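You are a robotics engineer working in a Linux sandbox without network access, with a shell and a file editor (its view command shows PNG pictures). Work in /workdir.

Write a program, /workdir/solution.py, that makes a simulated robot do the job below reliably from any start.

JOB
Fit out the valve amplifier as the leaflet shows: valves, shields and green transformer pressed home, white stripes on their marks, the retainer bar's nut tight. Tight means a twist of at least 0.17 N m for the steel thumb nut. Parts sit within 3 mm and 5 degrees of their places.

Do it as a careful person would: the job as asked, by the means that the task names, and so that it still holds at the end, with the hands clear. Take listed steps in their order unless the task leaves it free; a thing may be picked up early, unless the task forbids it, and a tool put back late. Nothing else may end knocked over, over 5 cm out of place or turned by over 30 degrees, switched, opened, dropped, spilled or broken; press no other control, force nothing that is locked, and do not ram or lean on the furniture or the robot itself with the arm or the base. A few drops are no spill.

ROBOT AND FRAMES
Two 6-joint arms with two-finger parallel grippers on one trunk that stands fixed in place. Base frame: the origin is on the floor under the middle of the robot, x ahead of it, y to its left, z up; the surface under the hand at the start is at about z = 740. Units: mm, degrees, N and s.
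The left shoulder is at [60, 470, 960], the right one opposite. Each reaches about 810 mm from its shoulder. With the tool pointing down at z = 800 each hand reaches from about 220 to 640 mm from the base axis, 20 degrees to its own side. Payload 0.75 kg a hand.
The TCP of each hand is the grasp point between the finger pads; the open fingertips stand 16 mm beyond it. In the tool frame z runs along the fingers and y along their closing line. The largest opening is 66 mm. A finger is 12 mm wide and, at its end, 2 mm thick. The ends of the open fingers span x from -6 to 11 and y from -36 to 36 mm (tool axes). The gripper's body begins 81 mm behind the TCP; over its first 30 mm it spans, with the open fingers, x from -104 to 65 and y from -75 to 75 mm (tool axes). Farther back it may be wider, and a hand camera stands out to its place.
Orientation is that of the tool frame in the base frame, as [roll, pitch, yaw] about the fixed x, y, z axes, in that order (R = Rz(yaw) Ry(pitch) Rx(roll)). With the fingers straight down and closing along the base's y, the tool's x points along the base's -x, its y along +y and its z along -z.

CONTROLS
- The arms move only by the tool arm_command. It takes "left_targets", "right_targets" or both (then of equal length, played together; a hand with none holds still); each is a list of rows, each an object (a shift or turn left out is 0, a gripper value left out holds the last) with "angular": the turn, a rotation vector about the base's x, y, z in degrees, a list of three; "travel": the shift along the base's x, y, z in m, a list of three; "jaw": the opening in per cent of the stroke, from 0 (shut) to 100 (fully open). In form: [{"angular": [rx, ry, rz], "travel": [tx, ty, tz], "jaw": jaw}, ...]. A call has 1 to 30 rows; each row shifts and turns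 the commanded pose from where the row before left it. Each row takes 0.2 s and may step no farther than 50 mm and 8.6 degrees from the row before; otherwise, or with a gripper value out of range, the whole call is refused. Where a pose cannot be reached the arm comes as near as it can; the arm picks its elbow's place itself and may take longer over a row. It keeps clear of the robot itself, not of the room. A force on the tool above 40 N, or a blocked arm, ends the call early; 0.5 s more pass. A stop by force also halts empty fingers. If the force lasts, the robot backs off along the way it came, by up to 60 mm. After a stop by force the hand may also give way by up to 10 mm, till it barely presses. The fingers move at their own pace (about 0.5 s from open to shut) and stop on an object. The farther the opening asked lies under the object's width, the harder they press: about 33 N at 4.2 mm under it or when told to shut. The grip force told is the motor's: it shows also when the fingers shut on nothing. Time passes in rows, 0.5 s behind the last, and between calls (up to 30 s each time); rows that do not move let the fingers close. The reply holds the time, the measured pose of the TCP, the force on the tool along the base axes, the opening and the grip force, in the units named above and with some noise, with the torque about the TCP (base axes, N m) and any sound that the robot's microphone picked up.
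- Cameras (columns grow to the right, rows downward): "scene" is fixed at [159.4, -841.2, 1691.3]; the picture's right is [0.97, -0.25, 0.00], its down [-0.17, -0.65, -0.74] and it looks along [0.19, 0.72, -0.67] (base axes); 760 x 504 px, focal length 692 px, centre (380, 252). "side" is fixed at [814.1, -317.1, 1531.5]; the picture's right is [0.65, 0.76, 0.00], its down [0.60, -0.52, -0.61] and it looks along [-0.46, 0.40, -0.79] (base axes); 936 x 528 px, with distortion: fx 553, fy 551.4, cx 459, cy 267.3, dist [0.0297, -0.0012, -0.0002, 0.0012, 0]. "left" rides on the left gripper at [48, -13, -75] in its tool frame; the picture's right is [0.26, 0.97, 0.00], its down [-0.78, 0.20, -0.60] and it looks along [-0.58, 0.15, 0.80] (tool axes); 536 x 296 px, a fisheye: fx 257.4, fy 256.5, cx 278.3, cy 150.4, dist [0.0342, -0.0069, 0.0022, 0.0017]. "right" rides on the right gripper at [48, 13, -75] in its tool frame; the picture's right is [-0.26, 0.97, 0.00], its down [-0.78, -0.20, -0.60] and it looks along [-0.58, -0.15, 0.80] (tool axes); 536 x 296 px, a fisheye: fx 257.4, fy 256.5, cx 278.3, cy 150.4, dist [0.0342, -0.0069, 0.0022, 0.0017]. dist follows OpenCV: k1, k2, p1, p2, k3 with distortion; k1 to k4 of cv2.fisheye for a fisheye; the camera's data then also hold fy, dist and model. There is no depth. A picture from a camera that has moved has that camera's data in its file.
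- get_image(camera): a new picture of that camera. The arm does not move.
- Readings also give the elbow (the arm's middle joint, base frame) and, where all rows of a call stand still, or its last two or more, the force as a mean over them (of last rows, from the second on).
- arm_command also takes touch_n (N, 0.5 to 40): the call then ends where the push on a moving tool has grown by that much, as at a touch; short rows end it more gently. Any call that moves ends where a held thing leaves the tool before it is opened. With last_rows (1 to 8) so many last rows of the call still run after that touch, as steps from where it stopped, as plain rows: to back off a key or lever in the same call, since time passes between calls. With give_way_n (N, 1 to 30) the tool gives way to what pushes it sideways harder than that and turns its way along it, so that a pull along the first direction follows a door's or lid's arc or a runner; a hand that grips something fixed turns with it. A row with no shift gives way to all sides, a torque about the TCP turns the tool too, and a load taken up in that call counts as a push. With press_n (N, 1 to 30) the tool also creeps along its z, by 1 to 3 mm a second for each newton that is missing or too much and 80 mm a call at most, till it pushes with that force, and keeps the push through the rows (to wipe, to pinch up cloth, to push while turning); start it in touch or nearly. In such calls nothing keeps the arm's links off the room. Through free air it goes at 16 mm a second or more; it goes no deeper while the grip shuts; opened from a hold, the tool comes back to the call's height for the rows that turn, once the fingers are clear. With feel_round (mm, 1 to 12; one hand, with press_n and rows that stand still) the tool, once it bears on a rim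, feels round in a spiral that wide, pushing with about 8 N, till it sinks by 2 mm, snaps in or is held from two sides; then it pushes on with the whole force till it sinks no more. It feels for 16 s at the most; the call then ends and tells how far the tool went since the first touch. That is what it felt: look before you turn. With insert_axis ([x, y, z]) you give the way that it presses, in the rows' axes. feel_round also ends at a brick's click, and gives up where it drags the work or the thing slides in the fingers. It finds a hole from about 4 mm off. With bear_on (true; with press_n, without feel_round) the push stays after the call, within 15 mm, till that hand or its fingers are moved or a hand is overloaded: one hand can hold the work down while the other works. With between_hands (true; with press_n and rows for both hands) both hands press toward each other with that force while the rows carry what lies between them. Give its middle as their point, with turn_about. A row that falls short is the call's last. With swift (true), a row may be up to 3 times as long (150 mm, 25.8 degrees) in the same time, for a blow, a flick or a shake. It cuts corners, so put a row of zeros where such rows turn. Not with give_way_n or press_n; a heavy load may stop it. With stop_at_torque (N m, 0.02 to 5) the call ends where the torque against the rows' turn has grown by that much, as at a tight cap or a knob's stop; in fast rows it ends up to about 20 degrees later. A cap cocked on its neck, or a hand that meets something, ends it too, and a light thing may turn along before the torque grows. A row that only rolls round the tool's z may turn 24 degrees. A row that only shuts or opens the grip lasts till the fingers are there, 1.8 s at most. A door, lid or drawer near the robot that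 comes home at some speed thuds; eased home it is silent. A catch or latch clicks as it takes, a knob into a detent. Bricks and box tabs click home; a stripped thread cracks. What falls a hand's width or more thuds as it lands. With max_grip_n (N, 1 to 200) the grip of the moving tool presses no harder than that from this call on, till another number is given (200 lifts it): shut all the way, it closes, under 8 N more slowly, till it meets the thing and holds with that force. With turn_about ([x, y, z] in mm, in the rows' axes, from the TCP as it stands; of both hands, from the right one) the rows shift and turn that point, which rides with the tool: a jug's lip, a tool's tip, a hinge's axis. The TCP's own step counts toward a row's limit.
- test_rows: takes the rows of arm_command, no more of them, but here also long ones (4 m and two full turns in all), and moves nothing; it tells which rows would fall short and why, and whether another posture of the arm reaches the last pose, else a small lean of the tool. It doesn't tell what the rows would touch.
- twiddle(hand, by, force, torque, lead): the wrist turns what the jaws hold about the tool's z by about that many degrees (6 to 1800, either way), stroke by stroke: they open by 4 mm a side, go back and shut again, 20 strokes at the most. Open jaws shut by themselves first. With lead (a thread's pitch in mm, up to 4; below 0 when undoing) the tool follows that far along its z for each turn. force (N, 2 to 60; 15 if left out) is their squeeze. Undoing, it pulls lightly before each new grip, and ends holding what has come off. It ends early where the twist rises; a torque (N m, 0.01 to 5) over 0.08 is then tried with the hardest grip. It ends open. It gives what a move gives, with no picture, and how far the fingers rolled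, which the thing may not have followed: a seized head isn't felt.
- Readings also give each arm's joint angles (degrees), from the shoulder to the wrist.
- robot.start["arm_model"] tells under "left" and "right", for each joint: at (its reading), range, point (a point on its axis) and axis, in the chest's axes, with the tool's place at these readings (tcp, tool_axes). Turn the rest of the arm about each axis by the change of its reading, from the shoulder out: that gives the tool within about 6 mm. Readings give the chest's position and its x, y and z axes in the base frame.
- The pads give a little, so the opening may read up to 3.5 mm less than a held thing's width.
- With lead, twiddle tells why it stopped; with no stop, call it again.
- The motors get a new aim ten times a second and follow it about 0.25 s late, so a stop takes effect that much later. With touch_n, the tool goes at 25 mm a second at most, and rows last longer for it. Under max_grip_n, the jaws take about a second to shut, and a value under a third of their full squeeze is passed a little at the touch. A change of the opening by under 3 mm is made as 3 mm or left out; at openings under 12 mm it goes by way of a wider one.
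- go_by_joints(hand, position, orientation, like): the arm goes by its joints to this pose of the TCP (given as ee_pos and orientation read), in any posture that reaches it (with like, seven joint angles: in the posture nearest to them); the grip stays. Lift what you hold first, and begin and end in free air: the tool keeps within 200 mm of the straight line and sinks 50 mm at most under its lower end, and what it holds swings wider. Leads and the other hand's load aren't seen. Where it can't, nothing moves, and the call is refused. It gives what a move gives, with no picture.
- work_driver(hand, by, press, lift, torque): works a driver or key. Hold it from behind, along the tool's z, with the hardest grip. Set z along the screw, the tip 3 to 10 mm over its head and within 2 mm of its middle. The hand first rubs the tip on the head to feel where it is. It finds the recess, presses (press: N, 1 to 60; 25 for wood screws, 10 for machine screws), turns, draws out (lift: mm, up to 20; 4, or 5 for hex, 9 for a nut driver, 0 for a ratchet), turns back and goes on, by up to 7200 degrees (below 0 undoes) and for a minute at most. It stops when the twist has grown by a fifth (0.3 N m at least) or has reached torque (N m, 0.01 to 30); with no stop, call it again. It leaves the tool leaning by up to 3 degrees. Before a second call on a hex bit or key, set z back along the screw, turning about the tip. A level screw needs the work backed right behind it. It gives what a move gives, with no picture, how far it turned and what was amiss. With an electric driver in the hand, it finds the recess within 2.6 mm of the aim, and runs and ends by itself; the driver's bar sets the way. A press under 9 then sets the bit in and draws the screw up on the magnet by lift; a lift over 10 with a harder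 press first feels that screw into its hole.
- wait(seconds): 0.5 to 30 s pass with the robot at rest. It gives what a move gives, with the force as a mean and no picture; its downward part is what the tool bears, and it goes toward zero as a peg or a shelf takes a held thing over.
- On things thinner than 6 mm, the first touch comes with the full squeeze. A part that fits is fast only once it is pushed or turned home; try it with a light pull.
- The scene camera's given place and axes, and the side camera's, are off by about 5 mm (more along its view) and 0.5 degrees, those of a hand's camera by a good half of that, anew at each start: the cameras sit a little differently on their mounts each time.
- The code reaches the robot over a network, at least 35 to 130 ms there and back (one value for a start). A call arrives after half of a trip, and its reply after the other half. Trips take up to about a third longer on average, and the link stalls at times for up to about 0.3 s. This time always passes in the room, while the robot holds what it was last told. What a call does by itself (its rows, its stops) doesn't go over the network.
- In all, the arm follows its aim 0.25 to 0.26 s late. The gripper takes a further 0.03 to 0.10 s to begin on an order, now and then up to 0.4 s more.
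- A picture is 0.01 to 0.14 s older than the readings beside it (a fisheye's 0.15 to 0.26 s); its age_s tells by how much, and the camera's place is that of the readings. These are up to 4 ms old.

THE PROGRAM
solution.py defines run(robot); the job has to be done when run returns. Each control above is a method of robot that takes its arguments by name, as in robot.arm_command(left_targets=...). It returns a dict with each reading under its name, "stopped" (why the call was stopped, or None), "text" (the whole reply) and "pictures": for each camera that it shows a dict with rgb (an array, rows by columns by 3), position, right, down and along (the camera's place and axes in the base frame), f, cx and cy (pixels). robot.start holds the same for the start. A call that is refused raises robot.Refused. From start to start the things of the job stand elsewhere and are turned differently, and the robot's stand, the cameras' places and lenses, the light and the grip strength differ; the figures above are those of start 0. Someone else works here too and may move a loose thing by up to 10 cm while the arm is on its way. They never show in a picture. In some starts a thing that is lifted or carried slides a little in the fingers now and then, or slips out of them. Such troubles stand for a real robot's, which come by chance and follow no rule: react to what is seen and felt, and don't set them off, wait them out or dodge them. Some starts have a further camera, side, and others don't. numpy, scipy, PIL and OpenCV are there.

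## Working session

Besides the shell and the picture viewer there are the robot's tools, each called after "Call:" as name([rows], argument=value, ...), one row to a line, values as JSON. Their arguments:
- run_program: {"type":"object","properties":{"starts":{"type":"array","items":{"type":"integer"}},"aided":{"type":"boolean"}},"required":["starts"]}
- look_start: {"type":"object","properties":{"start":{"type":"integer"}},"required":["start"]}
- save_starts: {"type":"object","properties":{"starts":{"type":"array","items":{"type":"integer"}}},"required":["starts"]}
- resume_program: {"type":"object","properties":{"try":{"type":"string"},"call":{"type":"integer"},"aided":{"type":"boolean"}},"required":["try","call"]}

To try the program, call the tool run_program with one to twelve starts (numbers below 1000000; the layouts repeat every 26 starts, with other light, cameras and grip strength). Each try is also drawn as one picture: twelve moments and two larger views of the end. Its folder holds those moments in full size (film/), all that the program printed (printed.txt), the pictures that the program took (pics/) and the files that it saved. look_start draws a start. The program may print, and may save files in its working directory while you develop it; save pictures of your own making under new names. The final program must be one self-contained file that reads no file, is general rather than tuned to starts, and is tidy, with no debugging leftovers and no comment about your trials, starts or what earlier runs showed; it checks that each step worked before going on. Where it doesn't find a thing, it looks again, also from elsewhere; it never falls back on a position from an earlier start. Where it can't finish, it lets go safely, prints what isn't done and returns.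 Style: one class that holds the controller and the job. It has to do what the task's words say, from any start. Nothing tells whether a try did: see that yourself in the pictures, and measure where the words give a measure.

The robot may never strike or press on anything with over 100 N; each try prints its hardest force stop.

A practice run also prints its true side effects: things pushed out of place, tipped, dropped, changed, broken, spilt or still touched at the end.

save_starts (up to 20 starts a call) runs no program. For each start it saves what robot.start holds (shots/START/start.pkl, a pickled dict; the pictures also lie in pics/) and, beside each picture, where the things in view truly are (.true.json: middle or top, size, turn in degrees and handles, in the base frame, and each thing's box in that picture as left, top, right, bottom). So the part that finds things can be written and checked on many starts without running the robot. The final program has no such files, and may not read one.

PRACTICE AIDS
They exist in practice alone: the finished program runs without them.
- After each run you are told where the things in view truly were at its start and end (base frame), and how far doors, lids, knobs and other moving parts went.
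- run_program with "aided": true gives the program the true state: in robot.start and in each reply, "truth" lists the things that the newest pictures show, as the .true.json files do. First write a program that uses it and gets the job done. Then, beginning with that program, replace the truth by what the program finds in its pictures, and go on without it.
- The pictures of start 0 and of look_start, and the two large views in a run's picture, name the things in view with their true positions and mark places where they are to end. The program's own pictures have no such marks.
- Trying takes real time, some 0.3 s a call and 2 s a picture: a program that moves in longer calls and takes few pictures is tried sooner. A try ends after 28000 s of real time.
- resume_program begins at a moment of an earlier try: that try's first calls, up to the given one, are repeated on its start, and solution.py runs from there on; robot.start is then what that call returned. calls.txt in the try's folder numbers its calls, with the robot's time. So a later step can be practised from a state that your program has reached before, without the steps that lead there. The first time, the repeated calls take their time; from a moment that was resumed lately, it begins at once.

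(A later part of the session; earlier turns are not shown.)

```bash
cd /workdir; cat src/60_grasp.py src/50_plan.py
```

```text
    # ---------------------------------------------------------------- choosing grips

    @staticmethod
    def solid_of(kind, foot, frame):
        shape = SHAPES[kind]
        middle = foot + frame[:, 2] * shape.height / 2
        if kind == "bar":
            return np.array([*middle[:2], bearing(frame[:, 0]), BAR_HALF, shape.radius, 0.0, middle[2] + 4 + BAR_HALF * abs(frame[2, 0])])
        slant = np.hypot(*frame[:2, 2])
        top = middle[2] + abs(frame[2, 2]) * shape.height / 2 + slant * shape.radius
        return np.array([*middle[:2], bearing(frame[:, 2]), slant * max(shape.height - 1.4 * shape.radius, 0.0) / 2, 0.0, shape.radius, top])

    @staticmethod
    def cloud_of(kind):
        """Points on a part's surface in its own frame."""
        shape = SHAPES[kind]
        if kind == "bar":
            return np.array([(x, y, 0.0) for x in np.linspace(-BAR_HALF, BAR_HALF, 9) for y in (-shape.radius, 0.0, shape.radius)])
        return np.vstack([shape.radius * compass(np.arange(0.0, 360.0, 45.0)) + z * UP for z in np.linspace(0.0, shape.height, 5)])

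    def rate(self, arm, kind, foot, frame, places, axes, solids):
        """How well tool poses suit for holding a part where it stands: mm of free room, less some drawbacks."""
        joints, stretch = self.inverse(arm, places, axes)
        stretch = np.maximum(stretch, self.inverse(arm, places + 60.0 * UP, axes)[1] - 4.0)
        usable = (stretch < 599.0) & (joints[..., 4] > 9.0) & (axes[..., 2, 2] < -0.2) & (np.abs(axes[..., 2, 1]) < 0.7)
        joints = joints - arm.error[:6]
        usable &= np.all((joints > JOINT_LOW) & (joints < JOINT_HIGH), axis=-1)
        merit, gap = np.full(usable.shape, -99.0), 2.0 * SHAPES[kind].radius + OPENING
        if usable.any():
            room = self.clearance(arm, places[usable], axes[usable], gap, solids)
            body, fingers = (places[usable][:, None] + cloud @ np.swapaxes(axes[usable], -1, -2) for cloud in (self.body, self.finger_cloud(gap)))
            room = np.minimum(room, self.distance(body, [self.solid_of(kind, foot, frame)]).min(-1) - 3.0)
            room = np.minimum(room, 3.0 * self.distance(fingers, self.amp_solids()[2:4]).min(-1) - 8.0)
            merit[usable] = np.minimum(room, 9.0 + 0.1 * room)
        merit -= 0.1 * np.maximum(stretch - 570.0, 0.0) + 0.3 * np.maximum(joints[..., 1] - 62.0, 0.0) + 0.1 * np.maximum(28.0 - joints[..., 4], 0.0)
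        return merit - 0.01 * np.maximum(np.abs(joints[..., 5]) - 90.0, 0.0) - 6.0 * np.abs(axes[..., 2, 1])

    def grip_tables(self, kind, foot, frame, solids, depth=None):
        """For each arm the tool poses round a part, by grip, lean and turn, and how well each one suits."""
        shape = SHAPES[kind]
        turned = frame @ spin(2, np.arange(0.0, 360.0, 180.0 if kind == "bar" else TURN_STEP))
        spots = np.array([(along, 0.0, height) for along, height in shape.grips])
        axes = np.broadcast_to(turned @ attitude(0.0, LEANS)[:, None], (len(spots), len(LEANS), len(turned), 3, 3))
        places = foot + np.einsum("tij,gj->gti", turned, spots)[:, None] - axes @ (PAD[0], 0.0, depth or shape.depth)
        unseen = np.maximum((spots[:, 2:] - 5.0) * np.sin(np.radians(LEANS)) - 34.0, 0.0)
        drawback = (np.interp(LEANS, (-90.0, -60.0, -5.0, 15.0, 40.0, 75.0), (3.0, 4.0, 0.4, 0.0, 0.5, 2.6)) + 0.12 * unseen + 0.5 * np.arange(len(spots))[:, None])[..., None]
        return [Record(arm=arm, places=places, axes=axes, merit=self.rate(arm, kind, foot, frame, places, axes, solids) - drawback)
                for arm in self.arms.values()]

    @staticmethod
    def lies(part):
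        return part.frame[2, 2] < 0.7

    def depth_for(self, part):
        """How far along the fingers a part is taken: a thin one that lies needs the very tips."""
        return 10.5 if part.kind == "small" and self.lies(part) else SHAPES[part.kind].depth

    def tables_of(self, part, solids=None):
        """The grips on a part where it is; those that were tried in vain count less."""
        tables = self.grip_tables(part.kind, part.foot, part.frame, self.solids(part) if solids is None else solids, self.depth_for(part))
        for table in tables:
            for arm, axes in part.tried:
                table.merit -= 2.0 * (arm is table.arm) * (np.sum(table.axes * axes, axis=(-1, -2)) > 2.8)
        return tables

    @staticmethod
    def with_leeway(merit, turn=90.0):
        """The merit of poses from which the hand also has to go this far round the part."""
        near, far = (ndimage.minimum_filter1d(np.maximum(merit, floor), size, mode="wrap") for floor, size in ((-6.0, 5), (0.0, 11)))
        return merit - np.clip(np.abs(turn) / 25.0, 0.3, 1.0) * np.maximum(merit - 0.75 * near - 0.25 * far - 1.0, 0.0)

    def best_move(self, part, sources, targets, doubt=None):
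        """The best grip with which one hand can both take a part and put it; one that is then turned has a `doubt` about its stripe."""
        moves, turns = [], np.arange(0.0, 360.0, TURN_STEP)
        turns = np.abs(wrap(turns[:, None] - turns)) * (part.kind in STRIPES)
        for source, target in zip(sources, targets):
            taking, putting = source.merit[..., None], target.merit[..., None, :]
            putting = putting if doubt is None else self.with_leeway(putting, turns + doubt)
            merit = 0.9 * np.minimum(taking, putting) + 0.1 * np.maximum(taking, putting) - (0.0 if doubt is None else 0.012 * turns)
            index = np.unravel_index(merit.argmax(), merit.shape)
            moves.append(Record(part=part, merit=merit[index], arm=source.arm, place=source.places[index[:3]], axes=source.axes[index[:3]], aside=None))
        return max(moves, key=lambda move: move.merit)

    def grip_in_place(self, part):
        tables = self.tables_of(part)
        for table in tables if part.kind in TURNED else ():
            table.merit = self.with_leeway(table.merit, part.doubt + 10.0)
        return self.best_move(part, tables, tables)

    def free_spots(self, part, count, shunned=()):
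        """Some places on the bench, apart from each other, that are clear and easy to reach."""
        cells = self.grid(np.arange(self.front + 35.0, 560.0, 10.0), self.middle + np.arange(-190.0, 191.0, 10.0), TABLE).reshape(-1, 3)
        size = BAR_HALF if part.kind == "bar" else SHAPES[part.kind].radius
        room = np.minimum(self.distance(cells + 5.0 * UP, [*self.solids(), *shunned]), self.beside(cells + 12.0 * UP)) - size
        far = np.max([np.linalg.norm((cells - arm.shoulder)[:, :2], axis=1) for arm in self.arms.values()], axis=0)
        score, spots = np.where(room > 14.0, np.minimum(room, 45.0) - 0.12 * np.maximum(far - 560.0, 0.0), -np.inf), []
        while len(spots) < count and np.isfinite(score.max()):
            spots.append(cells[score.argmax()])
            score[np.linalg.norm(cells - spots[-1], axis=1) < 70.0] = -np.inf
        return spots

    def resting_poses(self, kind, spot, lying=False):
        """The ways in which a part can stand or lie on a spot of the bench; a stripe had best point as it will at home."""
        if lying:
            frames = spin(2, np.arange(0.0, 360.0, 45.0)) @ spin(1, 90.0)
            return [(spot + SHAPES[kind].radius * UP - SHAPES[kind].height / 2 * frame[:, 2], frame) for frame in frames]
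        return [(spot, frame) for frame in self.home_pose(kind, POST)[1] @ spin(2, np.arange(0.0, 180.0 if kind == "bar" else 1.0, 30.0))]

    def move_aside(self, part, sources, targets=None, more=(), shunned=()):
        """The best move of a part to a free spot from which it can go on; one that cannot be stood up yet is laid down better."""
        solids, depth, best = np.vstack([self.solids(part), *more]), self.depth_for(part), Record(part=part, merit=-99.0, aside=None)
        spots, upright = self.free_spots(part, 6, shunned), []
        for lying in (False, True):
            if lying and (best.merit > 2.0 or not self.lies(part)):
                break
            across = np.where(np.abs(np.abs(LEANS) - 90.0) < 12.0, 0.5, -99.0)[:, None]
            goals = [Record(merit=np.maximum(np.max([table.merit for table in tables], axis=0), across)) for tables in zip(*upright)] if lying else targets
            for pose in (pose for spot in spots for pose in self.resting_poses(part.kind, spot, lying)):
                arrivals = self.grip_tables(part.kind, *pose, solids, depth)
                tables = self.grip_tables(part.kind, *pose, solids) if self.lies(part) and not lying else arrivals
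                move = self.best_move(part, sources, arrivals)
                onward = self.best_move(part, tables, goals or tables, TURNED.get(part.kind) if targets and not lying else None).merit
                move.merit, move.aside = 0.9 * min(move.merit, onward) + 0.1 * max(move.merit, onward) - lying, pose
                best = max(best, move, key=lambda move: move.merit)
                upright += [] if lying else [arrivals]
        return best

    def home_pose(self, kind, spot, amp=None):
        """Foot and axes of a part at home, its stripe along the first axis."""
        amp = amp or self.amp
        return self.on_amp(*spot, SHAPES[kind].home, amp), amp[1] @ spin(2, -90.0 * (kind in STRIPES))

    def home_solid(self, kind, spot):
        return self.solid_of(kind, *self.home_pose(kind, spot))

    def in_order(self, steps, before=()):
        """Sorts steps so that each leaves the hands room for the later ones."""
        def ease(step):
            solids = np.vstack([self.amp_solids(), *(self.home_solid(*other) for other in [*before, *steps] if other != step)])
            merits = [table.merit for table in self.grip_tables(step[0], *self.home_pose(*step), solids)]
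            return max((self.with_leeway(merit) if step[0] in TURNED else merit).max() for merit in merits)

        steps, order = list(steps), []
        while steps:
            order.insert(0, max(steps, key=ease))
            steps.remove(order[0])
        return order

    def loose(self, kind=None):
        return [part for part in self.parts if part.seat is None and kind in (None, part.kind)]

    def move_toward(self, part, spot, sources):
        """The best move of a part to its place, or to a spot on the way where it gets a better grip."""
        pose, solids = self.home_pose(part.kind, spot), self.solids(part)
        move = self.best_move(part, sources, self.grip_tables(part.kind, *pose, solids, self.depth_for(part)), part.doubt if part.kind in TURNED else None)
        if move.merit < 5.0 and part.moves < 4:
            aside = self.move_aside(part, sources, self.grip_tables(part.kind, *pose, solids))
            move = aside if aside.merit > move.merit + 1.5 else move
        return move

    def make_room(self, move, plan, seen=()):
        """A move, or first that of a loose part that is in its way; `plan` gives the move from a part's grips."""
        part = move.part
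        others = [other for other in self.loose() if not any(other is known for known in (part, *seen))]
        blockers = [other for other in others if np.hypot(*(other.foot - part.foot)[:2]) < 15.0 and other.foot[2] > part.foot[2] + 5.0]
        shunned, least = [], -99.0
        if not blockers and move.merit < 2.0:
            free = plan(self.tables_of(part, self.solids(part, *others)))
            if free.merit > move.merit + 1.5:
                hand = free.place + np.vstack([self.finger_cloud(2.0 * SHAPES[part.kind].radius + OPENING), self.body]) @ free.axes.T
                blockers, least = [other for other in self.by_distance(hand, others, 14.0) if other.moves < 3], max(move.merit, -6.0)
                shunned = [(*(free.place - 70.0 * free.axes[:, 2])[:2], 0.0, 0.0, 0.0, 75.0, DECK)]
        for other in blockers:
            def away(sources, other=other):
                return self.move_aside(other, sources, shunned=shunned)

            first = away(self.tables_of(other))
            first = first if seen else self.make_room(first, away, [part])
            if first.merit > least:
                return first
        return move

    def rescue(self, part, filled):
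        """The move aside of a part that would be hard to get at once a place is filled, if that helps."""
        fixed = self.solids(*self.loose())
        later = max(table.merit.max() for table in self.tables_of(part, np.vstack([fixed, filled])))
        if later > 4.0 or later > max(table.merit.max() for table in self.tables_of(part, fixed)) - 0.3:
            return None

        def away(sources):
            return self.move_aside(part, sources, more=[filled])

        move = self.make_room(away(self.tables_of(part)), away)
        return move if move.merit > max(later - 2.0, -6.0) else None

    def next_move(self, kind, spot):
        """What to carry next toward filling a place: the part itself, or something that has to be set aside first."""
        for part in self.parts:
            if part.kind == kind and part.seat == spot:
                shield = self.cover_of(part)
                return self.move_aside(shield, self.tables_of(shield)) if shield else self.grip_in_place(part)
        if not self.loose(kind):
            raise Trouble("it is not to be seen")
        options = [self.move_toward(part, spot, self.tables_of(part)) for part in self.loose(kind)]
        best = max(options, key=lambda move: min(move.merit, 6.0) + 0.01 * move.part.foot[0] - 1.5 * bool(move.aside) - 0.7 * move.part.misses)
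        move = self.make_room(best, lambda sources: self.move_toward(best.part, spot, sources))
        others = [part for part in self.loose() if part is not move.part and part.moves < 2 and not move.aside]
        return next(filter(None, (self.rescue(part, self.home_solid(kind, spot)) for part in others)), move)

    # ---------------------------------------------------------------- keeping clear

    @staticmethod
    def finger_cloud(gap):
        """Points on the outline of both fingers in the tool frame."""
        points = []
        for z in (16, 11, 5, -2, -10, -19, -28, -37, -46, -56, -66):
            x0, x1, y0, y1 = (np.interp(-z, -FINGER_SECTIONS[:, 0], column) for column in FINGER_SECTIONS.T[1:])
            points += [(x, gap / 2 + y, z) for x in np.linspace(x0, x1, int((x1 - x0) / 11) + 2) for y in (y0, y1)]
        return np.vstack([points, np.array(points) * (1, -1, 1)])

    @staticmethod
    def body_cloud():
        """Points on the faces of the hand's body in the tool frame."""
        points = []
        for box in HAND_BOXES:
            low, high = np.array(box[::2], float), np.array(box[1::2], float)
            grid = np.stack(np.meshgrid(*(np.linspace(a, b, int((b - a) / 21) + 2) for a, b in zip(low, high))), -1).reshape(-1, 3)
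            points.append(grid[np.any((grid == low) | (grid == high), axis=1)])
        return np.vstack(points)

    def solids(self, *without):
        """All that stands on the bench, as rows for `distance`."""
        rows = [part.solid for part in self.parts if not any(part is other for other in without)]
        return np.vstack([self.amp_solids(), *self.fixtures, *rows])

    def room(self, points, solids):
        """Free room round each point: to the solids, the bench, the beam before it and the leaflets behind it."""
        behind = (self.back + 0.4 * (points[..., 2] - TABLE) - points[..., 0]) / 1.08
        beam = np.maximum(points[..., 0] - BEAM_FRONT, points[..., 2] - BEAM_TOP)
        room = np.minimum(np.minimum(points[..., 2] - TABLE + 6.0, np.minimum(behind, beam)), np.minimum(self.beside(points), 40.0))
        low = points[..., 2] < solids[:, 6].max() + 40.0
        if low.any():
            spots = points[low]
            gaps = np.maximum(np.maximum(spots[:, :2].min(0) - solids[:, :2], solids[:, :2] - spots[:, :2].max(0)), 0.0)
            near = np.linalg.norm(gaps, axis=1) - np.hypot(solids[:, 3], solids[:, 4]) - solids[:, 5] < 40.0
            room[low] = np.minimum(room[low], self.distance(spots, solids[near]))
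        return room

    def clearance(self, arm, places, axes, gap, solids, load=None):
        """Least free room of the fingers, a load, the hand and the forearm at each of these poses."""
        fingers = self.finger_cloud(gap)
        cloud = np.vstack([fingers, np.zeros((0, 3)) if load is None else load, self.body])
        margins = np.where(np.arange(len(cloud)) < len(cloud) - len(self.body), 0.0, 6.0)
        room = self.room((places[..., None, :] + cloud @ np.swapaxes(axes, -1, -2)).astype(np.float32), solids) - margins
        wrist = places - axes[..., 2] * HAND
        forearm = wrist[..., None, :] + unit(arm.shoulder + 330.0 * UP - wrist)[..., None, :] * np.array([[20.0], [50.0], [85.0]])
        return np.minimum(room.min(-1), self.room(forearm - 32.0 * UP, solids).min(-1) - 15.0)

    def path_clearance(self, arm, path):
        """Clearance along a path of joint angles, with what the hand holds."""
        path = np.array([arm.joints, *path])
        fine = [a + (b - a) * share for a, b in zip(path, path[1:]) for share in (0.34, 0.67, 1.0)]
        places, axes = (np.array(column) for column in zip(*(self.tool_pose(arm, joints) for joints in [path[0], *fine])))
        return self.clearance(arm, places, axes, arm.gap, self.solids(arm.holds), arm.holds and arm.holds.cloud)

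    def raised(self, arm, joints, height, stretch=580.0):
        """The same attitude with the tool no lower than this, drawn toward the shoulder as far as the reach asks."""
        place, axes = self.tool_pose(arm, joints)
        place = place + UP * max(height - place[2], 0.0)
        stretch = max(stretch, self.inverse(arm, *self.tool_pose(arm, joints))[1] + 0.5)
        while self.inverse(arm, place, axes)[1] > stretch:
            place = place + 2.0 * unit((arm.shoulder - place) * (1, 1, 0))
        return place, axes

    def travel(self, arm, goal, rest=0):
        """Goes to these joint angles by the lowest way that keeps clear."""
        for other in self.arms.values():
            if other is not arm and -other.sign * self.tool_pose(other)[0][1] < 400.0:
                self.retire(other)
        best = (-np.inf, None)
        for height in (0.0, 860.0, 900.0, 935.0, 970.0, 1010.0, 1050.0):
            rise = self.straight(arm, *self.raised(arm, arm.joints, height), 30.0)
            fall = self.straight(arm, *self.raised(arm, goal, height), 30.0, goal)[::-1] + [goal]
            path = rise + self.swing(arm, fall[0], rise[-1]) + fall[1:]
            path = [joints for before, joints in zip([arm.joints] + path, path) if np.abs(joints - before).max() > 1e-3] or [goal]
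            room = self.path_clearance(arm, path)
            steps = np.arange(len(room))
            wanted = np.minimum(np.minimum(room[0] - 1.0 + 0.6 * steps, room[-1] - 1.0 + 0.6 * steps[::-1]), 16.0)
            best = max(best, (np.min(room - wanted), path), key=lambda entry: entry[0])
            if best[0] >= 0.0:
                break
        if best[0] < -10.0:
            raise Trouble(f"the {arm.side} arm finds no free way")
        self.follow(arm, best[1], rest=rest)

    def retire(self, arm):
        self.move(arm, *self.raised(arm, arm.joints, 1000.0), 35.0)
        self.park(arm)
```

```bash
cd /workdir; cat src/70_handle.py src/40_survey.py
```

```text
    # ---------------------------------------------------------------- taking, holding and letting go

    def put_at(self, part, foot, frame):
        part.foot, part.frame, part.solid = foot, frame, self.solid_of(part.kind, foot, frame)

    @staticmethod
    def hand_for(part, foot, frame):
        """The tool pose that puts a held part at this pose."""
        axes = frame @ part.inside[1].T
        return foot - axes @ part.inside[0], axes

    def held_pose(self, arm, inside=None):
        place, axes = self.tool_pose(arm)
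        foot, frame = inside or arm.holds.inside
        return place + axes @ foot, axes @ frame

    def hold_as(self, arm, foot, frame):
        """Notes where the held part is in the hand."""
        part, (place, axes) = arm.holds, self.tool_pose(arm)
        part.inside = ((foot - place) @ axes, axes.T @ frame)
        part.cloud = part.inside[0] + self.cloud_of(part.kind) @ part.inside[1].T

    def past_load(self, view):
        """The view with the held part blanked out."""
        mask = self.open_area(view)
        if view.arm.holds:
            corners = self.project(view, view.arm.holds.cloud, self.mounted(view.arm, view.mount))
            hull = cv2.convexHull(np.rint(np.clip(corners, -2000, 2000)).astype(np.int32))
            cv2.polylines(cv2.fillConvexPoly(mask, hull, 0.0), [hull], True, 0.0, 9)
        return Record(**{**vars(view), "layers": {**view.layers, "open": mask}})

    def best_view(self, arm, places, axes, worth, points, solids):
        """Of some tool poses, the clear one that shows most of these points and is worth most besides."""
        view, camera = self.past_load(Record(**{**vars(arm.view), "gap": arm.gap})), self.mounted(arm)
        seen = self.sample(cv2.erode(view.layers["open"], np.ones((13, 13)), borderValue=0), self.project(view, (points - places[:, None]) @ axes, camera))
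        joints, stretch = self.inverse(arm, places, axes)
        worth = worth - 9.0 * ((stretch > 599.0) | (joints[:, 4] < 9.0) | np.any((joints < JOINT_LOW) | (joints > JOINT_HIGH), axis=1))
        best = np.argsort(-np.minimum(seen.mean(1), 0.95) - worth)[:1500]
        eyes = np.repeat(places[best] + axes[best] @ camera[0], len(points), axis=0)
        seen[best] *= self.in_sight(eyes, np.tile(points, (len(best), 1)), solids).reshape(len(best), -1)
        score = np.minimum(seen.mean(1), 0.95) + worth
        best = best[np.argsort(-score[best])[:200]]
        room = self.clearance(arm, places[best], axes[best], arm.gap, self.solids(arm.holds), arm.holds and arm.holds.cloud)
        score = score[best] - 0.05 * np.maximum(10.0 - room, 0.0) - 2.0 * (room < 3.0)
        best = best[score.argmax()]
        return Record(arm=arm, score=score.max(), joints=self.joints_for(arm, places[best], axes[best]))

    def vantage(self, arm, place, axes, points, solids, aside=0.0):
        """Joint angles near a tool pose, and no lower, from which the camera sees most of these points; `aside` asks for a view from the side."""
        ways = np.meshgrid(np.arange(-30.0, 151.0, 15.0), np.arange(-60.0, 61.0, 20.0), np.arange(0.0, 61.0, 20.0), np.arange(0.0, 37.0, 12.0))
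        ways = np.stack(ways, -1).reshape(-1, 4)
        places, axes = place + ways[:, :3] @ spin(2, bearing(axes[:, 1]) + 90.0).T, axes @ spin(1, ways[:, 3])
        worth = aside * np.abs(ways[:, 1]) / (90.0 + np.abs(ways[:, 0])) - np.linalg.norm(ways * (1, 1, 1, 2.5), axis=1) / 500.0
        return self.best_view(arm, places, axes, worth, points, solids).joints

    def lookout(self, part):
        """The best view, for either free hand, of the side of a part on which its stripe is thought to be."""
        ways = np.meshgrid(np.arange(-75.0, 76.0, 15.0), np.arange(33.0, 70.0, 9.0), (130.0, 165.0, 200.0), np.arange(0.0, 360.0, 22.5), np.arange(-15.0, 61.0, 15.0))
        turn, rise, far, heading, lean = (way.ravel() for way in ways)
        stripe, solids, views = np.outer(STRIPES[part.kind][0][1], UP) + (17.0, 0.0, 0.0), self.solids(part), []
        points = part.foot + np.vstack([stripe, stripe, rings((24.0, 30.0), (24.0, 60.0))[::8], rings((45.0, 12.0))[::8]]) @ part.frame.T
        eyes, axes = part.foot + 35.0 * UP + far[:, None] * (part.frame @ spin(2, turn) @ spin(1, -rise))[..., 0], attitude(heading, lean)
        worth = 0.5 * np.cos(np.radians(turn)) - far / 700.0 - np.abs(lean - 20.0) / 600.0 - rise / 300.0
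        for arm in (arm for arm in self.arms.values() if not arm.holds):
            places = eyes - axes @ self.mounted(arm)[0]
            cramped = self.room(np.stack([eyes, places, places - 110.0 * axes[..., 2], places - HAND * axes[..., 2]]), self.solids()).min(0) < 22.0
            views.append(self.best_view(arm, places, axes, worth - cramped - np.linalg.norm(eyes - self.spot(arm), axis=1) / 3000.0, points, solids))
        return max(views, key=lambda view: view.score)

    def confirm(self, part, views, steps):
        """Corrects the pose of a loose part by close views; tells whether it shows there."""
        solids, lying, depth = self.solids(part), self.lies(part), 2.0 if len(views) > 1 else 0.5
        level = SHAPES[part.kind].radius - TELLTALES[part.kind][0] * part.frame[2, 2] if lying else 12.0 * (part.foot[2] > TABLE + 6.0)
        spread = (4, 4, depth, 2, 2, 6) if lying else (5, 5, depth, 0.5, 0.5, 5 if part.kind == "bar" else 0.01)
        fit = self.refine(views, part.kind, np.append(part.foot[:2], TABLE + level), part.frame, 1.5, steps, spread, solids[solids[:, 6] > TABLE + 20.0], part.sense)
        part.score = fit.score
        if part.score > 0.45:
            part.sense = fit.sense
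            self.put_at(part, fit.foot, fit.frame)
        return part.score > 0.45

    def forget(self, part, place):
        self.parts = [other for other in self.parts if other is not part]
        self.lost.append(place)

    def locate(self, part, views):
        """Corrects the pose of a part that is about to be taken; a seated one goes with the amplifier."""
        axis = part.frame[:, 2]
        if part.seat:
            self.sight_again(views)
            amp = views[0].arm.amp
            self.put_at(part, np.append(self.on_amp(*part.seat, DECK, amp)[:2], part.foot[2]), amp[1] @ spin(2, bearing(amp[1].T @ part.frame[:, 0])))
        elif not self.confirm(part, views, 5 if len(views) == 1 else 3) and len(views) == 1:
            self.forget(part, part.foot)
            raise Trouble(f"a {NAMES[part.kind]} is not where it was")
        elif axis @ part.frame[:, 2] < 0.0:
            raise Trouble(f"a {NAMES[part.kind]} lies the other way round")

    def take(self, move):
        """Finds a part again from close by and grips it."""
        part, arm, move.part.merit = move.part, move.arm, move.merit
        part.inside = part.planned = ((part.foot - move.place) @ move.axes, move.axes.T @ part.frame)
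        self.set_jaw(arm, self.opening_for(arm, part, move.place, move.axes), 1)
        points = part.foot + self.cloud_of(part.kind) @ part.frame.T
        self.travel(arm, self.vantage(arm, np.append(move.place[:2], part.solid[6] + 28.0), move.axes, points, self.solids(part), 0.3), rest=2)
        views, arm.amp = [self.look(arm)], self.amp
        self.locate(part, views)
        self.reach_for(arm, part)
        views.append(self.look(arm))
        self.locate(part, views)
        self.read_stripe(part, views)
        self.clasp(arm, part)
        self.pops = []

    def lift(self, arm):
        """Lifts the held part off whatever it stands on or in."""
        part = arm.holds
        height = self.tool_pose(arm)[0][2] + (70.0 if part.seat and part.kind == "shield" else 35.0)
        part.seat = None
        self.move(arm, *self.raised(arm, arm.joints, height, 602.0), 10.0, rest=1)
        part.home, part.others, self.pops = None, None, []
        self.inspect(arm)

    def reach_for(self, arm, part):
        """Brings the open fingers down on both sides of a part."""
        pad = np.array([PAD[0], 0.0, self.depth_for(part)])
        place, axes = self.hand_for(part, part.foot, part.frame)
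        above = self.raised(arm, self.joints_for(arm, place, axes), part.solid[6] + 28.0, 602.0)[0]
        self.travel(arm, self.joints_for(arm, above, axes), rest=1)
        self.settle(arm, pad, above + axes @ pad, 2.0, 8.0)
        if not self.lower(arm, pad, place + axes @ pad, axes):
            raise Trouble(f"the fingers met something over a {NAMES[part.kind]}")
        self.settle(arm, pad, place + axes @ pad, 1.5, 2.5)

    def clasp(self, arm, part):
        """Shuts the fingers on a part, which they bring into the middle and square to themselves."""
        place, axes = self.hand_for(part, part.foot, part.frame)
        self.settle(arm, PAD, place + axes @ PAD)
        self.set_jaw(arm, 0.0)
        if abs(arm.gap - 2.0 * SHAPES[part.kind].radius + 1.0) > 3.5:
            if arm.gap < 5.0:
                self.forget(part, part.foot)
            self.set_jaw(arm, 2.0 * SHAPES[part.kind].radius + OPENING + 3.0)
            raise Trouble(f"the fingers did not close on the {NAMES[part.kind]}")
        place, axes = self.tool_pose(arm)
        across = axes[:, 1] @ part.frame * ((0, 1, 0) if part.kind == "bar" else (1, 1, 0))
        turn = twist(np.degrees(np.cross(part.frame @ unit(across), axes[:, 1])))
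        foot = place + turn @ (part.foot - place)
        arm.holds = part
        self.hold_as(arm, foot - ((foot - place) @ axes[:, 1]) * axes[:, 1], turn @ part.frame)
        part.gripped, part.doubt = part.inside, np.hypot(part.doubt, 1.0)

    def inspect(self, arm, carried=True):
        """Looks at the held part and corrects how it sits in the fingers, also after a slip."""
        part, view = arm.holds, self.look(arm)
        if arm.gap < 2.0 * SHAPES[part.kind].radius - 9.0:
            arm.holds = None
            self.forget(part, view.tool[0])
            raise Trouble(f"the {NAMES[part.kind]} slipped out of the fingers")
        foot, frame = self.held_pose(arm, part.gripped)
        basis = np.column_stack([np.cross(view.tool[1][:, 1], frame[:, 2]), view.tool[1][:, 1], frame[:, 2]])
        pad = view.tool[0] + view.tool[1] @ PAD
        spread = (1.0, 1.0, 1.5, 1.5, 3.0, 1.5) if part.kind == "bar" else (0.5, 1.5, 1.5, 1.5, 0.3, 0.01)
        fit = self.fit([view], part.kind, foot, frame, spread, (5, 3, 2), (pad - foot) @ frame, None, basis)
        if carried:
            slips = np.stack(np.meshgrid(np.arange(-6.0, 6.1, 1.5), np.arange(-15.0, 6.1, 1.5), np.arange(-18.0, 18.1, 3.0)), -1).reshape(-1, 3)
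            turns = basis @ spin(1, slips[:, 2]) @ basis.T
            feet, frames = pad + turns @ (foot - pad) + slips[:, :2] @ basis[:, ::2].T, turns @ frame
            size = np.linalg.norm(slips * (4.0, 1.0, 0.5 if part.kind == "bar" else 2.5), axis=1)
            best = np.argmax(self.match([view], part.kind, feet, frames, 1.5, ()) - 0.008 * size)
            slid = self.fit([view], part.kind, feet[best], frames[best], spread, (5, 3, 2), (pad - foot) @ frame, None, basis)
            if slid.share > max(fit.share + 0.125, 0.5) and slid.score > fit.score + 0.2:
                self.hold_as(arm, slid.foot, slid.frame)
                part.gripped, fit = part.inside, slid
        if fit.share > 0.4:
            self.hold_as(arm, fit.foot, fit.frame)
        self.put_at(part, *self.held_pose(arm))
        return view

    def read_stripe(self, part, views):
        """Turns a keyed part's first axis toward its stripe as the views show it, or else toward the side that was seen least."""
        if part.kind not in STRIPES:
            return
        total, weight = self.stripe_signs(views, part.kind, part.foot, part.frame, self.solids(part))
        score = ndimage.gaussian_filter1d(total / (weight + 0.5), 2.0, mode="wrap")
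        near = score.argmax() + np.arange(-10, 11)
        part.looked = part.looked + ndimage.minimum_filter1d(weight, 21, mode="wrap")
        if score.max() > 0.04 and weight[near % 360].min() > 0.3:
            angle = wrap(np.average(near, weights=np.maximum(score[near % 360] - 0.5 * score.max(), 0.0)))
            eye = (views[-1].place - part.foot) @ part.frame
            doubt = np.hypot(0.9, 5.0 * np.sin(np.radians(bearing(eye) - angle))) + 3.0 * (len(views) > 2)
            if abs(angle) < 12.0:
                angle, doubt = angle / (1.0 + (doubt / part.doubt) ** 2), min(doubt, part.doubt)
            elif part.doubt < FAIR and part.looked[0] < 0.3:
                return
            part.looked, part.doubt = np.zeros(360), doubt
        elif part.doubt >= GUESS or part.doubt > SURE and part.looked[0] > 1.5:
            angle = np.argmax(ndimage.gaussian_filter1d(np.exp(-2.0 * part.looked), 30.0, mode="wrap"))
            part.looked, part.doubt = np.roll(part.looked, -angle), GUESS
        else:
            return
        turn = spin(2, angle)
        part.frame = part.frame @ turn
        part.inside, part.gripped = ((foot, frame @ turn) for foot, frame in (part.inside, part.gripped))

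    def view_stripe(self, part):
        """Reads the stripe of a standing part with a free hand, if one can get a view of it; gives the hand."""
        view = self.lookout(part)
        arm, arm.amp = view.arm, self.amp
        if view.score > 0.0:
            self.travel(arm, view.joints, rest=3)
            views = [self.look(arm)]
            self.locate(part, views)
            if part.seat:
                fit = self.fit(views, part.kind, part.foot, part.frame, (2.0, 2.0, 1.5, 1.0, 1.0, 0.01), (4, 2, 2), TELLTALES[part.kind][0], self.solids(part))
                self.put_at(part, fit.foot, fit.frame)
            self.read_stripe(part, views)
        return arm

    def seek_stripe(self, part):
        """Looks for the stripe of a keyed part from up to three sides, as long as that tells anything new."""
        for _ in range(3):
            before = part.frame
            if part.doubt < SURE or self.lies(part):
                return
            self.view_stripe(part)
            if part.frame[:, 0] @ before[:, 0] > 0.95:
                return

    def best_turn(self, arm, foot, frame, free=True):
        """Axes for the held part at a place that suit the hand: any turn of `frame`, the nearer the better for a stripe."""
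        part = arm.holds
        turns = np.arange(-180.0, 180.0, 180.0 if part.kind == "bar" else TURN_STEP)
        frames = frame @ spin(2, turns)
        places, axes = self.hand_for(part, foot, frames)
        merit = self.rate(arm, part.kind, foot, frame, places, axes, self.solids(part))
        if part.kind in TURNED and not free:
            merit = self.with_leeway(merit, np.abs(turns) + part.doubt)
        if part.kind in STRIPES:
            merit = merit - 0.012 * np.abs(turns)
        return frames[merit.argmax()], merit.max()

    def opening_for(self, arm, part, place, axes):
        """How wide the fingers may open round a part at this tool pose."""
        gaps, solids = np.minimum(2.0 * SHAPES[part.kind].radius + np.arange(8.0, 25.0, 2.0), STROKE), self.solids(part)
        rooms = [self.room(place + self.finger_cloud(gap) @ axes.T, solids).min() for gap in gaps]
        return gaps[np.argmax(np.minimum(rooms, (gaps - gaps[0]) / 2.0 + 4.0) + 0.01 * gaps)]

    def release(self, arm):
        """Opens the fingers without a jerk and lifts them clear of the part."""
        part = arm.holds
        self.relax(arm, 0.8)
        self.set_jaw(arm, self.opening_for(arm, part, *self.tool_pose(arm)), 2)
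        arm.holds = None
        self.rise(arm, part.solid[6] + 30.0)

    def rise(self, arm, height):
        self.move(arm, *self.raised(arm, arm.joints, height, 602.0), 10.0)

    def set_down(self, arm, spot, frame):
        """Puts the held part on the bench."""
        part = arm.holds
        unread = part.kind in STRIPES and part.doubt > FAIR and frame[2, 2] > 0.7
        frame = self.best_turn(arm, spot, spin(2, 180.0) if unread else frame)[0]
        self.travel(arm, self.joints_for(arm, *self.hand_for(part, spot + 22.0 * UP, frame)), rest=2)
        self.inspect(arm)
        self.move(arm, *self.hand_for(part, spot + 7.0 * UP, frame), 6.0, rest=2)
        if self.touch_down(arm, part.inside[0], spot - 12.0 * UP) > 20.5:
            self.fixtures.append(np.array([*spot[:2], 0.0, 0.0, 0.0, 10.0, TABLE + 5.0]))
            self.lost.append(spot)
            raise self.held_up(arm)
        foot = self.held_pose(arm)[0]
        self.put_at(part, np.append(foot[:2], np.clip(foot[2], spot[2] - 3.0, spot[2] + 3.0)), frame)
        part.moves, part.tried, part.doubt = part.moves + 1, [], np.hypot(part.doubt, 2.0)
        self.release(arm)

    def put_away(self, arm):
        """Puts the held part on the free spot that suits the hand best."""
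        part = arm.holds
        poses = [pose for spot in self.free_spots(part, 8) for lying in {False, self.lies(part)} for pose in self.resting_poses(part.kind, spot, lying)]
        if not poses:
            raise Trouble("there is no free spot on the bench")
        self.set_down(arm, *max(poses, key=lambda pose: self.best_turn(arm, *pose)[1] + 6.0 * pose[1][2, 2]))

    # ---------------------------------------------------------------- the survey

    def park(self, arm):
        self.follow(arm, self.swing(arm, self.joints_for(arm, np.array([370.0, -430.0 * arm.sign, 1080.0]), attitude(0.0, 10.0))))

    def viewpoint(self, arm, target, heading, lean, distance, off=20.0):
        """Joint angles from which the camera has the target above the fingers, leaning no more than needed."""
        outward = bearing(target - arm.shoulder)
        for share in np.linspace(0.0, 1.0, 21):
            axes = attitude(heading + share * wrap(outward - heading), lean + share * (45.0 - lean))
            place = target - axes @ (distance * spin(1, -off)[:, 2] + (48.0, 0.0, -75.0))
            place[2] = max(place[2], 950.0)
            if self.inverse(arm, place, axes)[1] < 565.0:
                return self.joints_for(arm, place, axes)
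        return None

    def visit(self, arm, target, *how):
        joints = self.viewpoint(arm, np.array(target, float), *how)
        if joints is None:
            return []
        self.follow(arm, self.swing(arm, joints), rest=2)
        return [self.look(arm)]

    def sweep(self, arm, turn=0.0):
        """Views of this arm's half of the bench."""
        views = []
        for row, (y, heading) in enumerate(((215.0, 15.0), (90.0, 40.0), (-35.0, 20.0))):
            for x in (290.0, 400.0, 510.0, 630.0)[::-1 if row % 2 else 1]:
                views += self.visit(arm, (x, -y * arm.sign, TABLE), (heading + turn) * arm.sign, -12.0, 310.0)
        return views

    def circle_round(self, arm, target, aside=0.0):
        """Views of one place from four sides."""
        outward, views = bearing(target - arm.shoulder), []
        for turn, lean, distance in ((55, -10, 270), (15, 35, 240), (-35, 25, 250), (-60, -10, 270)):
            views += self.visit(arm, target, outward - (turn + aside) * arm.sign, lean, distance, 24.0)
        return views

    def sure_sightings(self, views):
        """The sightings of the amplifier, one for each view, that leave no doubt."""
        sightings = []
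        for view in views:
            self.place_view(view)
            guess = self.search_amp([view], bearing(self.amp[1][:, 0]) + np.arange(-8.0, 9.0, 4.0))
            sightings.append(self.sight_amp([view], guess, (10, 3), (6, 3, 2, 1.5)))
            view.layers.clear()
        return [sighting for sighting in sightings if sighting.share > 0.75 and sighting.count > 100]

    def look_over(self, arm):
        """Views of the bench and round the amplifier, till this arm has sighted it often enough."""
        views = self.sweep(arm)
        for view in views[::4]:
            self.sight_fingers(view)
        self.amp = self.amp if self.sightings else self.search_amp(views)
        sure = self.sure_sightings(views)
        for aside in (0.0, 18.0, -18.0):
            self.amp = min((one.amp for one in sure), key=lambda amp: sum(np.linalg.norm(other.amp[0] - amp[0]) for other in sure), default=self.amp)
            more = self.circle_round(arm, np.append(self.amp[0][:2], DECK), aside)
            views, sure = views + more, sure + self.sure_sightings(more)
            if len(sure) >= 6:
                break
            self.amp = self.search_amp(more or views)
        for sighting in sure:
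            if np.linalg.norm(sighting.amp[0] - np.median([other.amp[0] for other in sure], axis=0)) < 45.0:
                self.add_sighting(sighting)
        self.park(arm)
        return views

    def survey(self):
        """Looks the bench over with both hands, finds the amplifier and calibrates the arms on it."""
        self.park(self.arms["right"])
        views = [view for arm in self.arms.values() for view in self.look_over(arm)]
        if not self.sightings:
            raise Trouble("the amplifier was not found")
        self.calibrate()
        self.calibrate()
        for view in views:
            self.place_view(view)
        return views

    def follow_amp(self, views):
        """Finds the amplifier again, in case it has been moved, and with it the parts that sit in it."""
        views = sorted(views, key=lambda view: np.linalg.norm(self.project(view, self.amp[0]) - (view.centre[0], 90.0)))[:10]
        best = max((self.sight_amp(views, guess, (10, 3), (7, 4, 2, 1.5)) for guess in (self.amp, self.search_amp(views))), key=lambda found: found.share)
        if best.share > 0.45 and np.linalg.norm(best.amp[0] - self.amp[0]) + np.linalg.norm(untwist(best.amp[1] @ self.amp[1].T)) > 4.0:
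            old, self.amp = self.amp, (np.append(best.amp[0][:2], DECK), spin(2, bearing(best.amp[1][:, 0])))
            turn = self.amp[1] @ old[1].T
            for part in self.parts:
                if part.seat:
                    self.put_at(part, self.amp[0] + turn @ (part.foot - old[0]), turn @ part.frame)

    def find_loose(self, views):
        """Adds the missing parts that these views show, and reads their stripes; a part that stands high may hide the nut."""
        known = len(self.parts)
        self.find_parts(views, (self.front + 5.0, self.back - 10.0), (self.middle - 290.0, self.middle + 290.0))
        for part in self.parts[known:]:
            self.read_stripe(part, self.showing(views, part.foot + TELLTALES[part.kind][0] * part.frame[:, 2]))
        for part in sorted(self.loose(), key=lambda part: -part.foot[2]):
            perched = part.kind != "bar" and not self.lies(part) and part.foot[2] > TABLE + 9.0 and self.distance(part.foot[None], self.fixtures)[0] > 0.0
            if perched and not any(other.kind == "nut" for other in self.parts):
                self.parts.append(self.new_part("nut", np.append(part.foot[:2], TABLE), np.eye(3), 0.0))

    def look_again(self):
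        """Looks the bench over anew, each time from other sides, for what has moved or is missing."""
        views, self.rounds = [], self.rounds + 1
        for arm in self.arms.values():
            self.retire(arm)
        for arm in (arm for arm in self.arms.values() if not arm.holds):
            self.set_jaw(arm, STROKE)
            views += self.sweep(arm, (0.0, -25.0, 25.0)[self.rounds % 3])
            for place in self.lost:
                views += self.circle_round(arm, np.append(place[:2], TABLE + 20.0))
            self.park(arm)
        self.lost = []
        self.follow_amp(views)
        for part in self.loose():
            near = self.showing(views, part.foot + TELLTALES[part.kind][0] * part.frame[:, 2])
            if all(part is not arm.holds for arm in self.arms.values()) and len(near) > 2 and not self.confirm(part, near, 3):
                self.parts = [other for other in self.parts if other is not part]
        self.find_loose(views)
```

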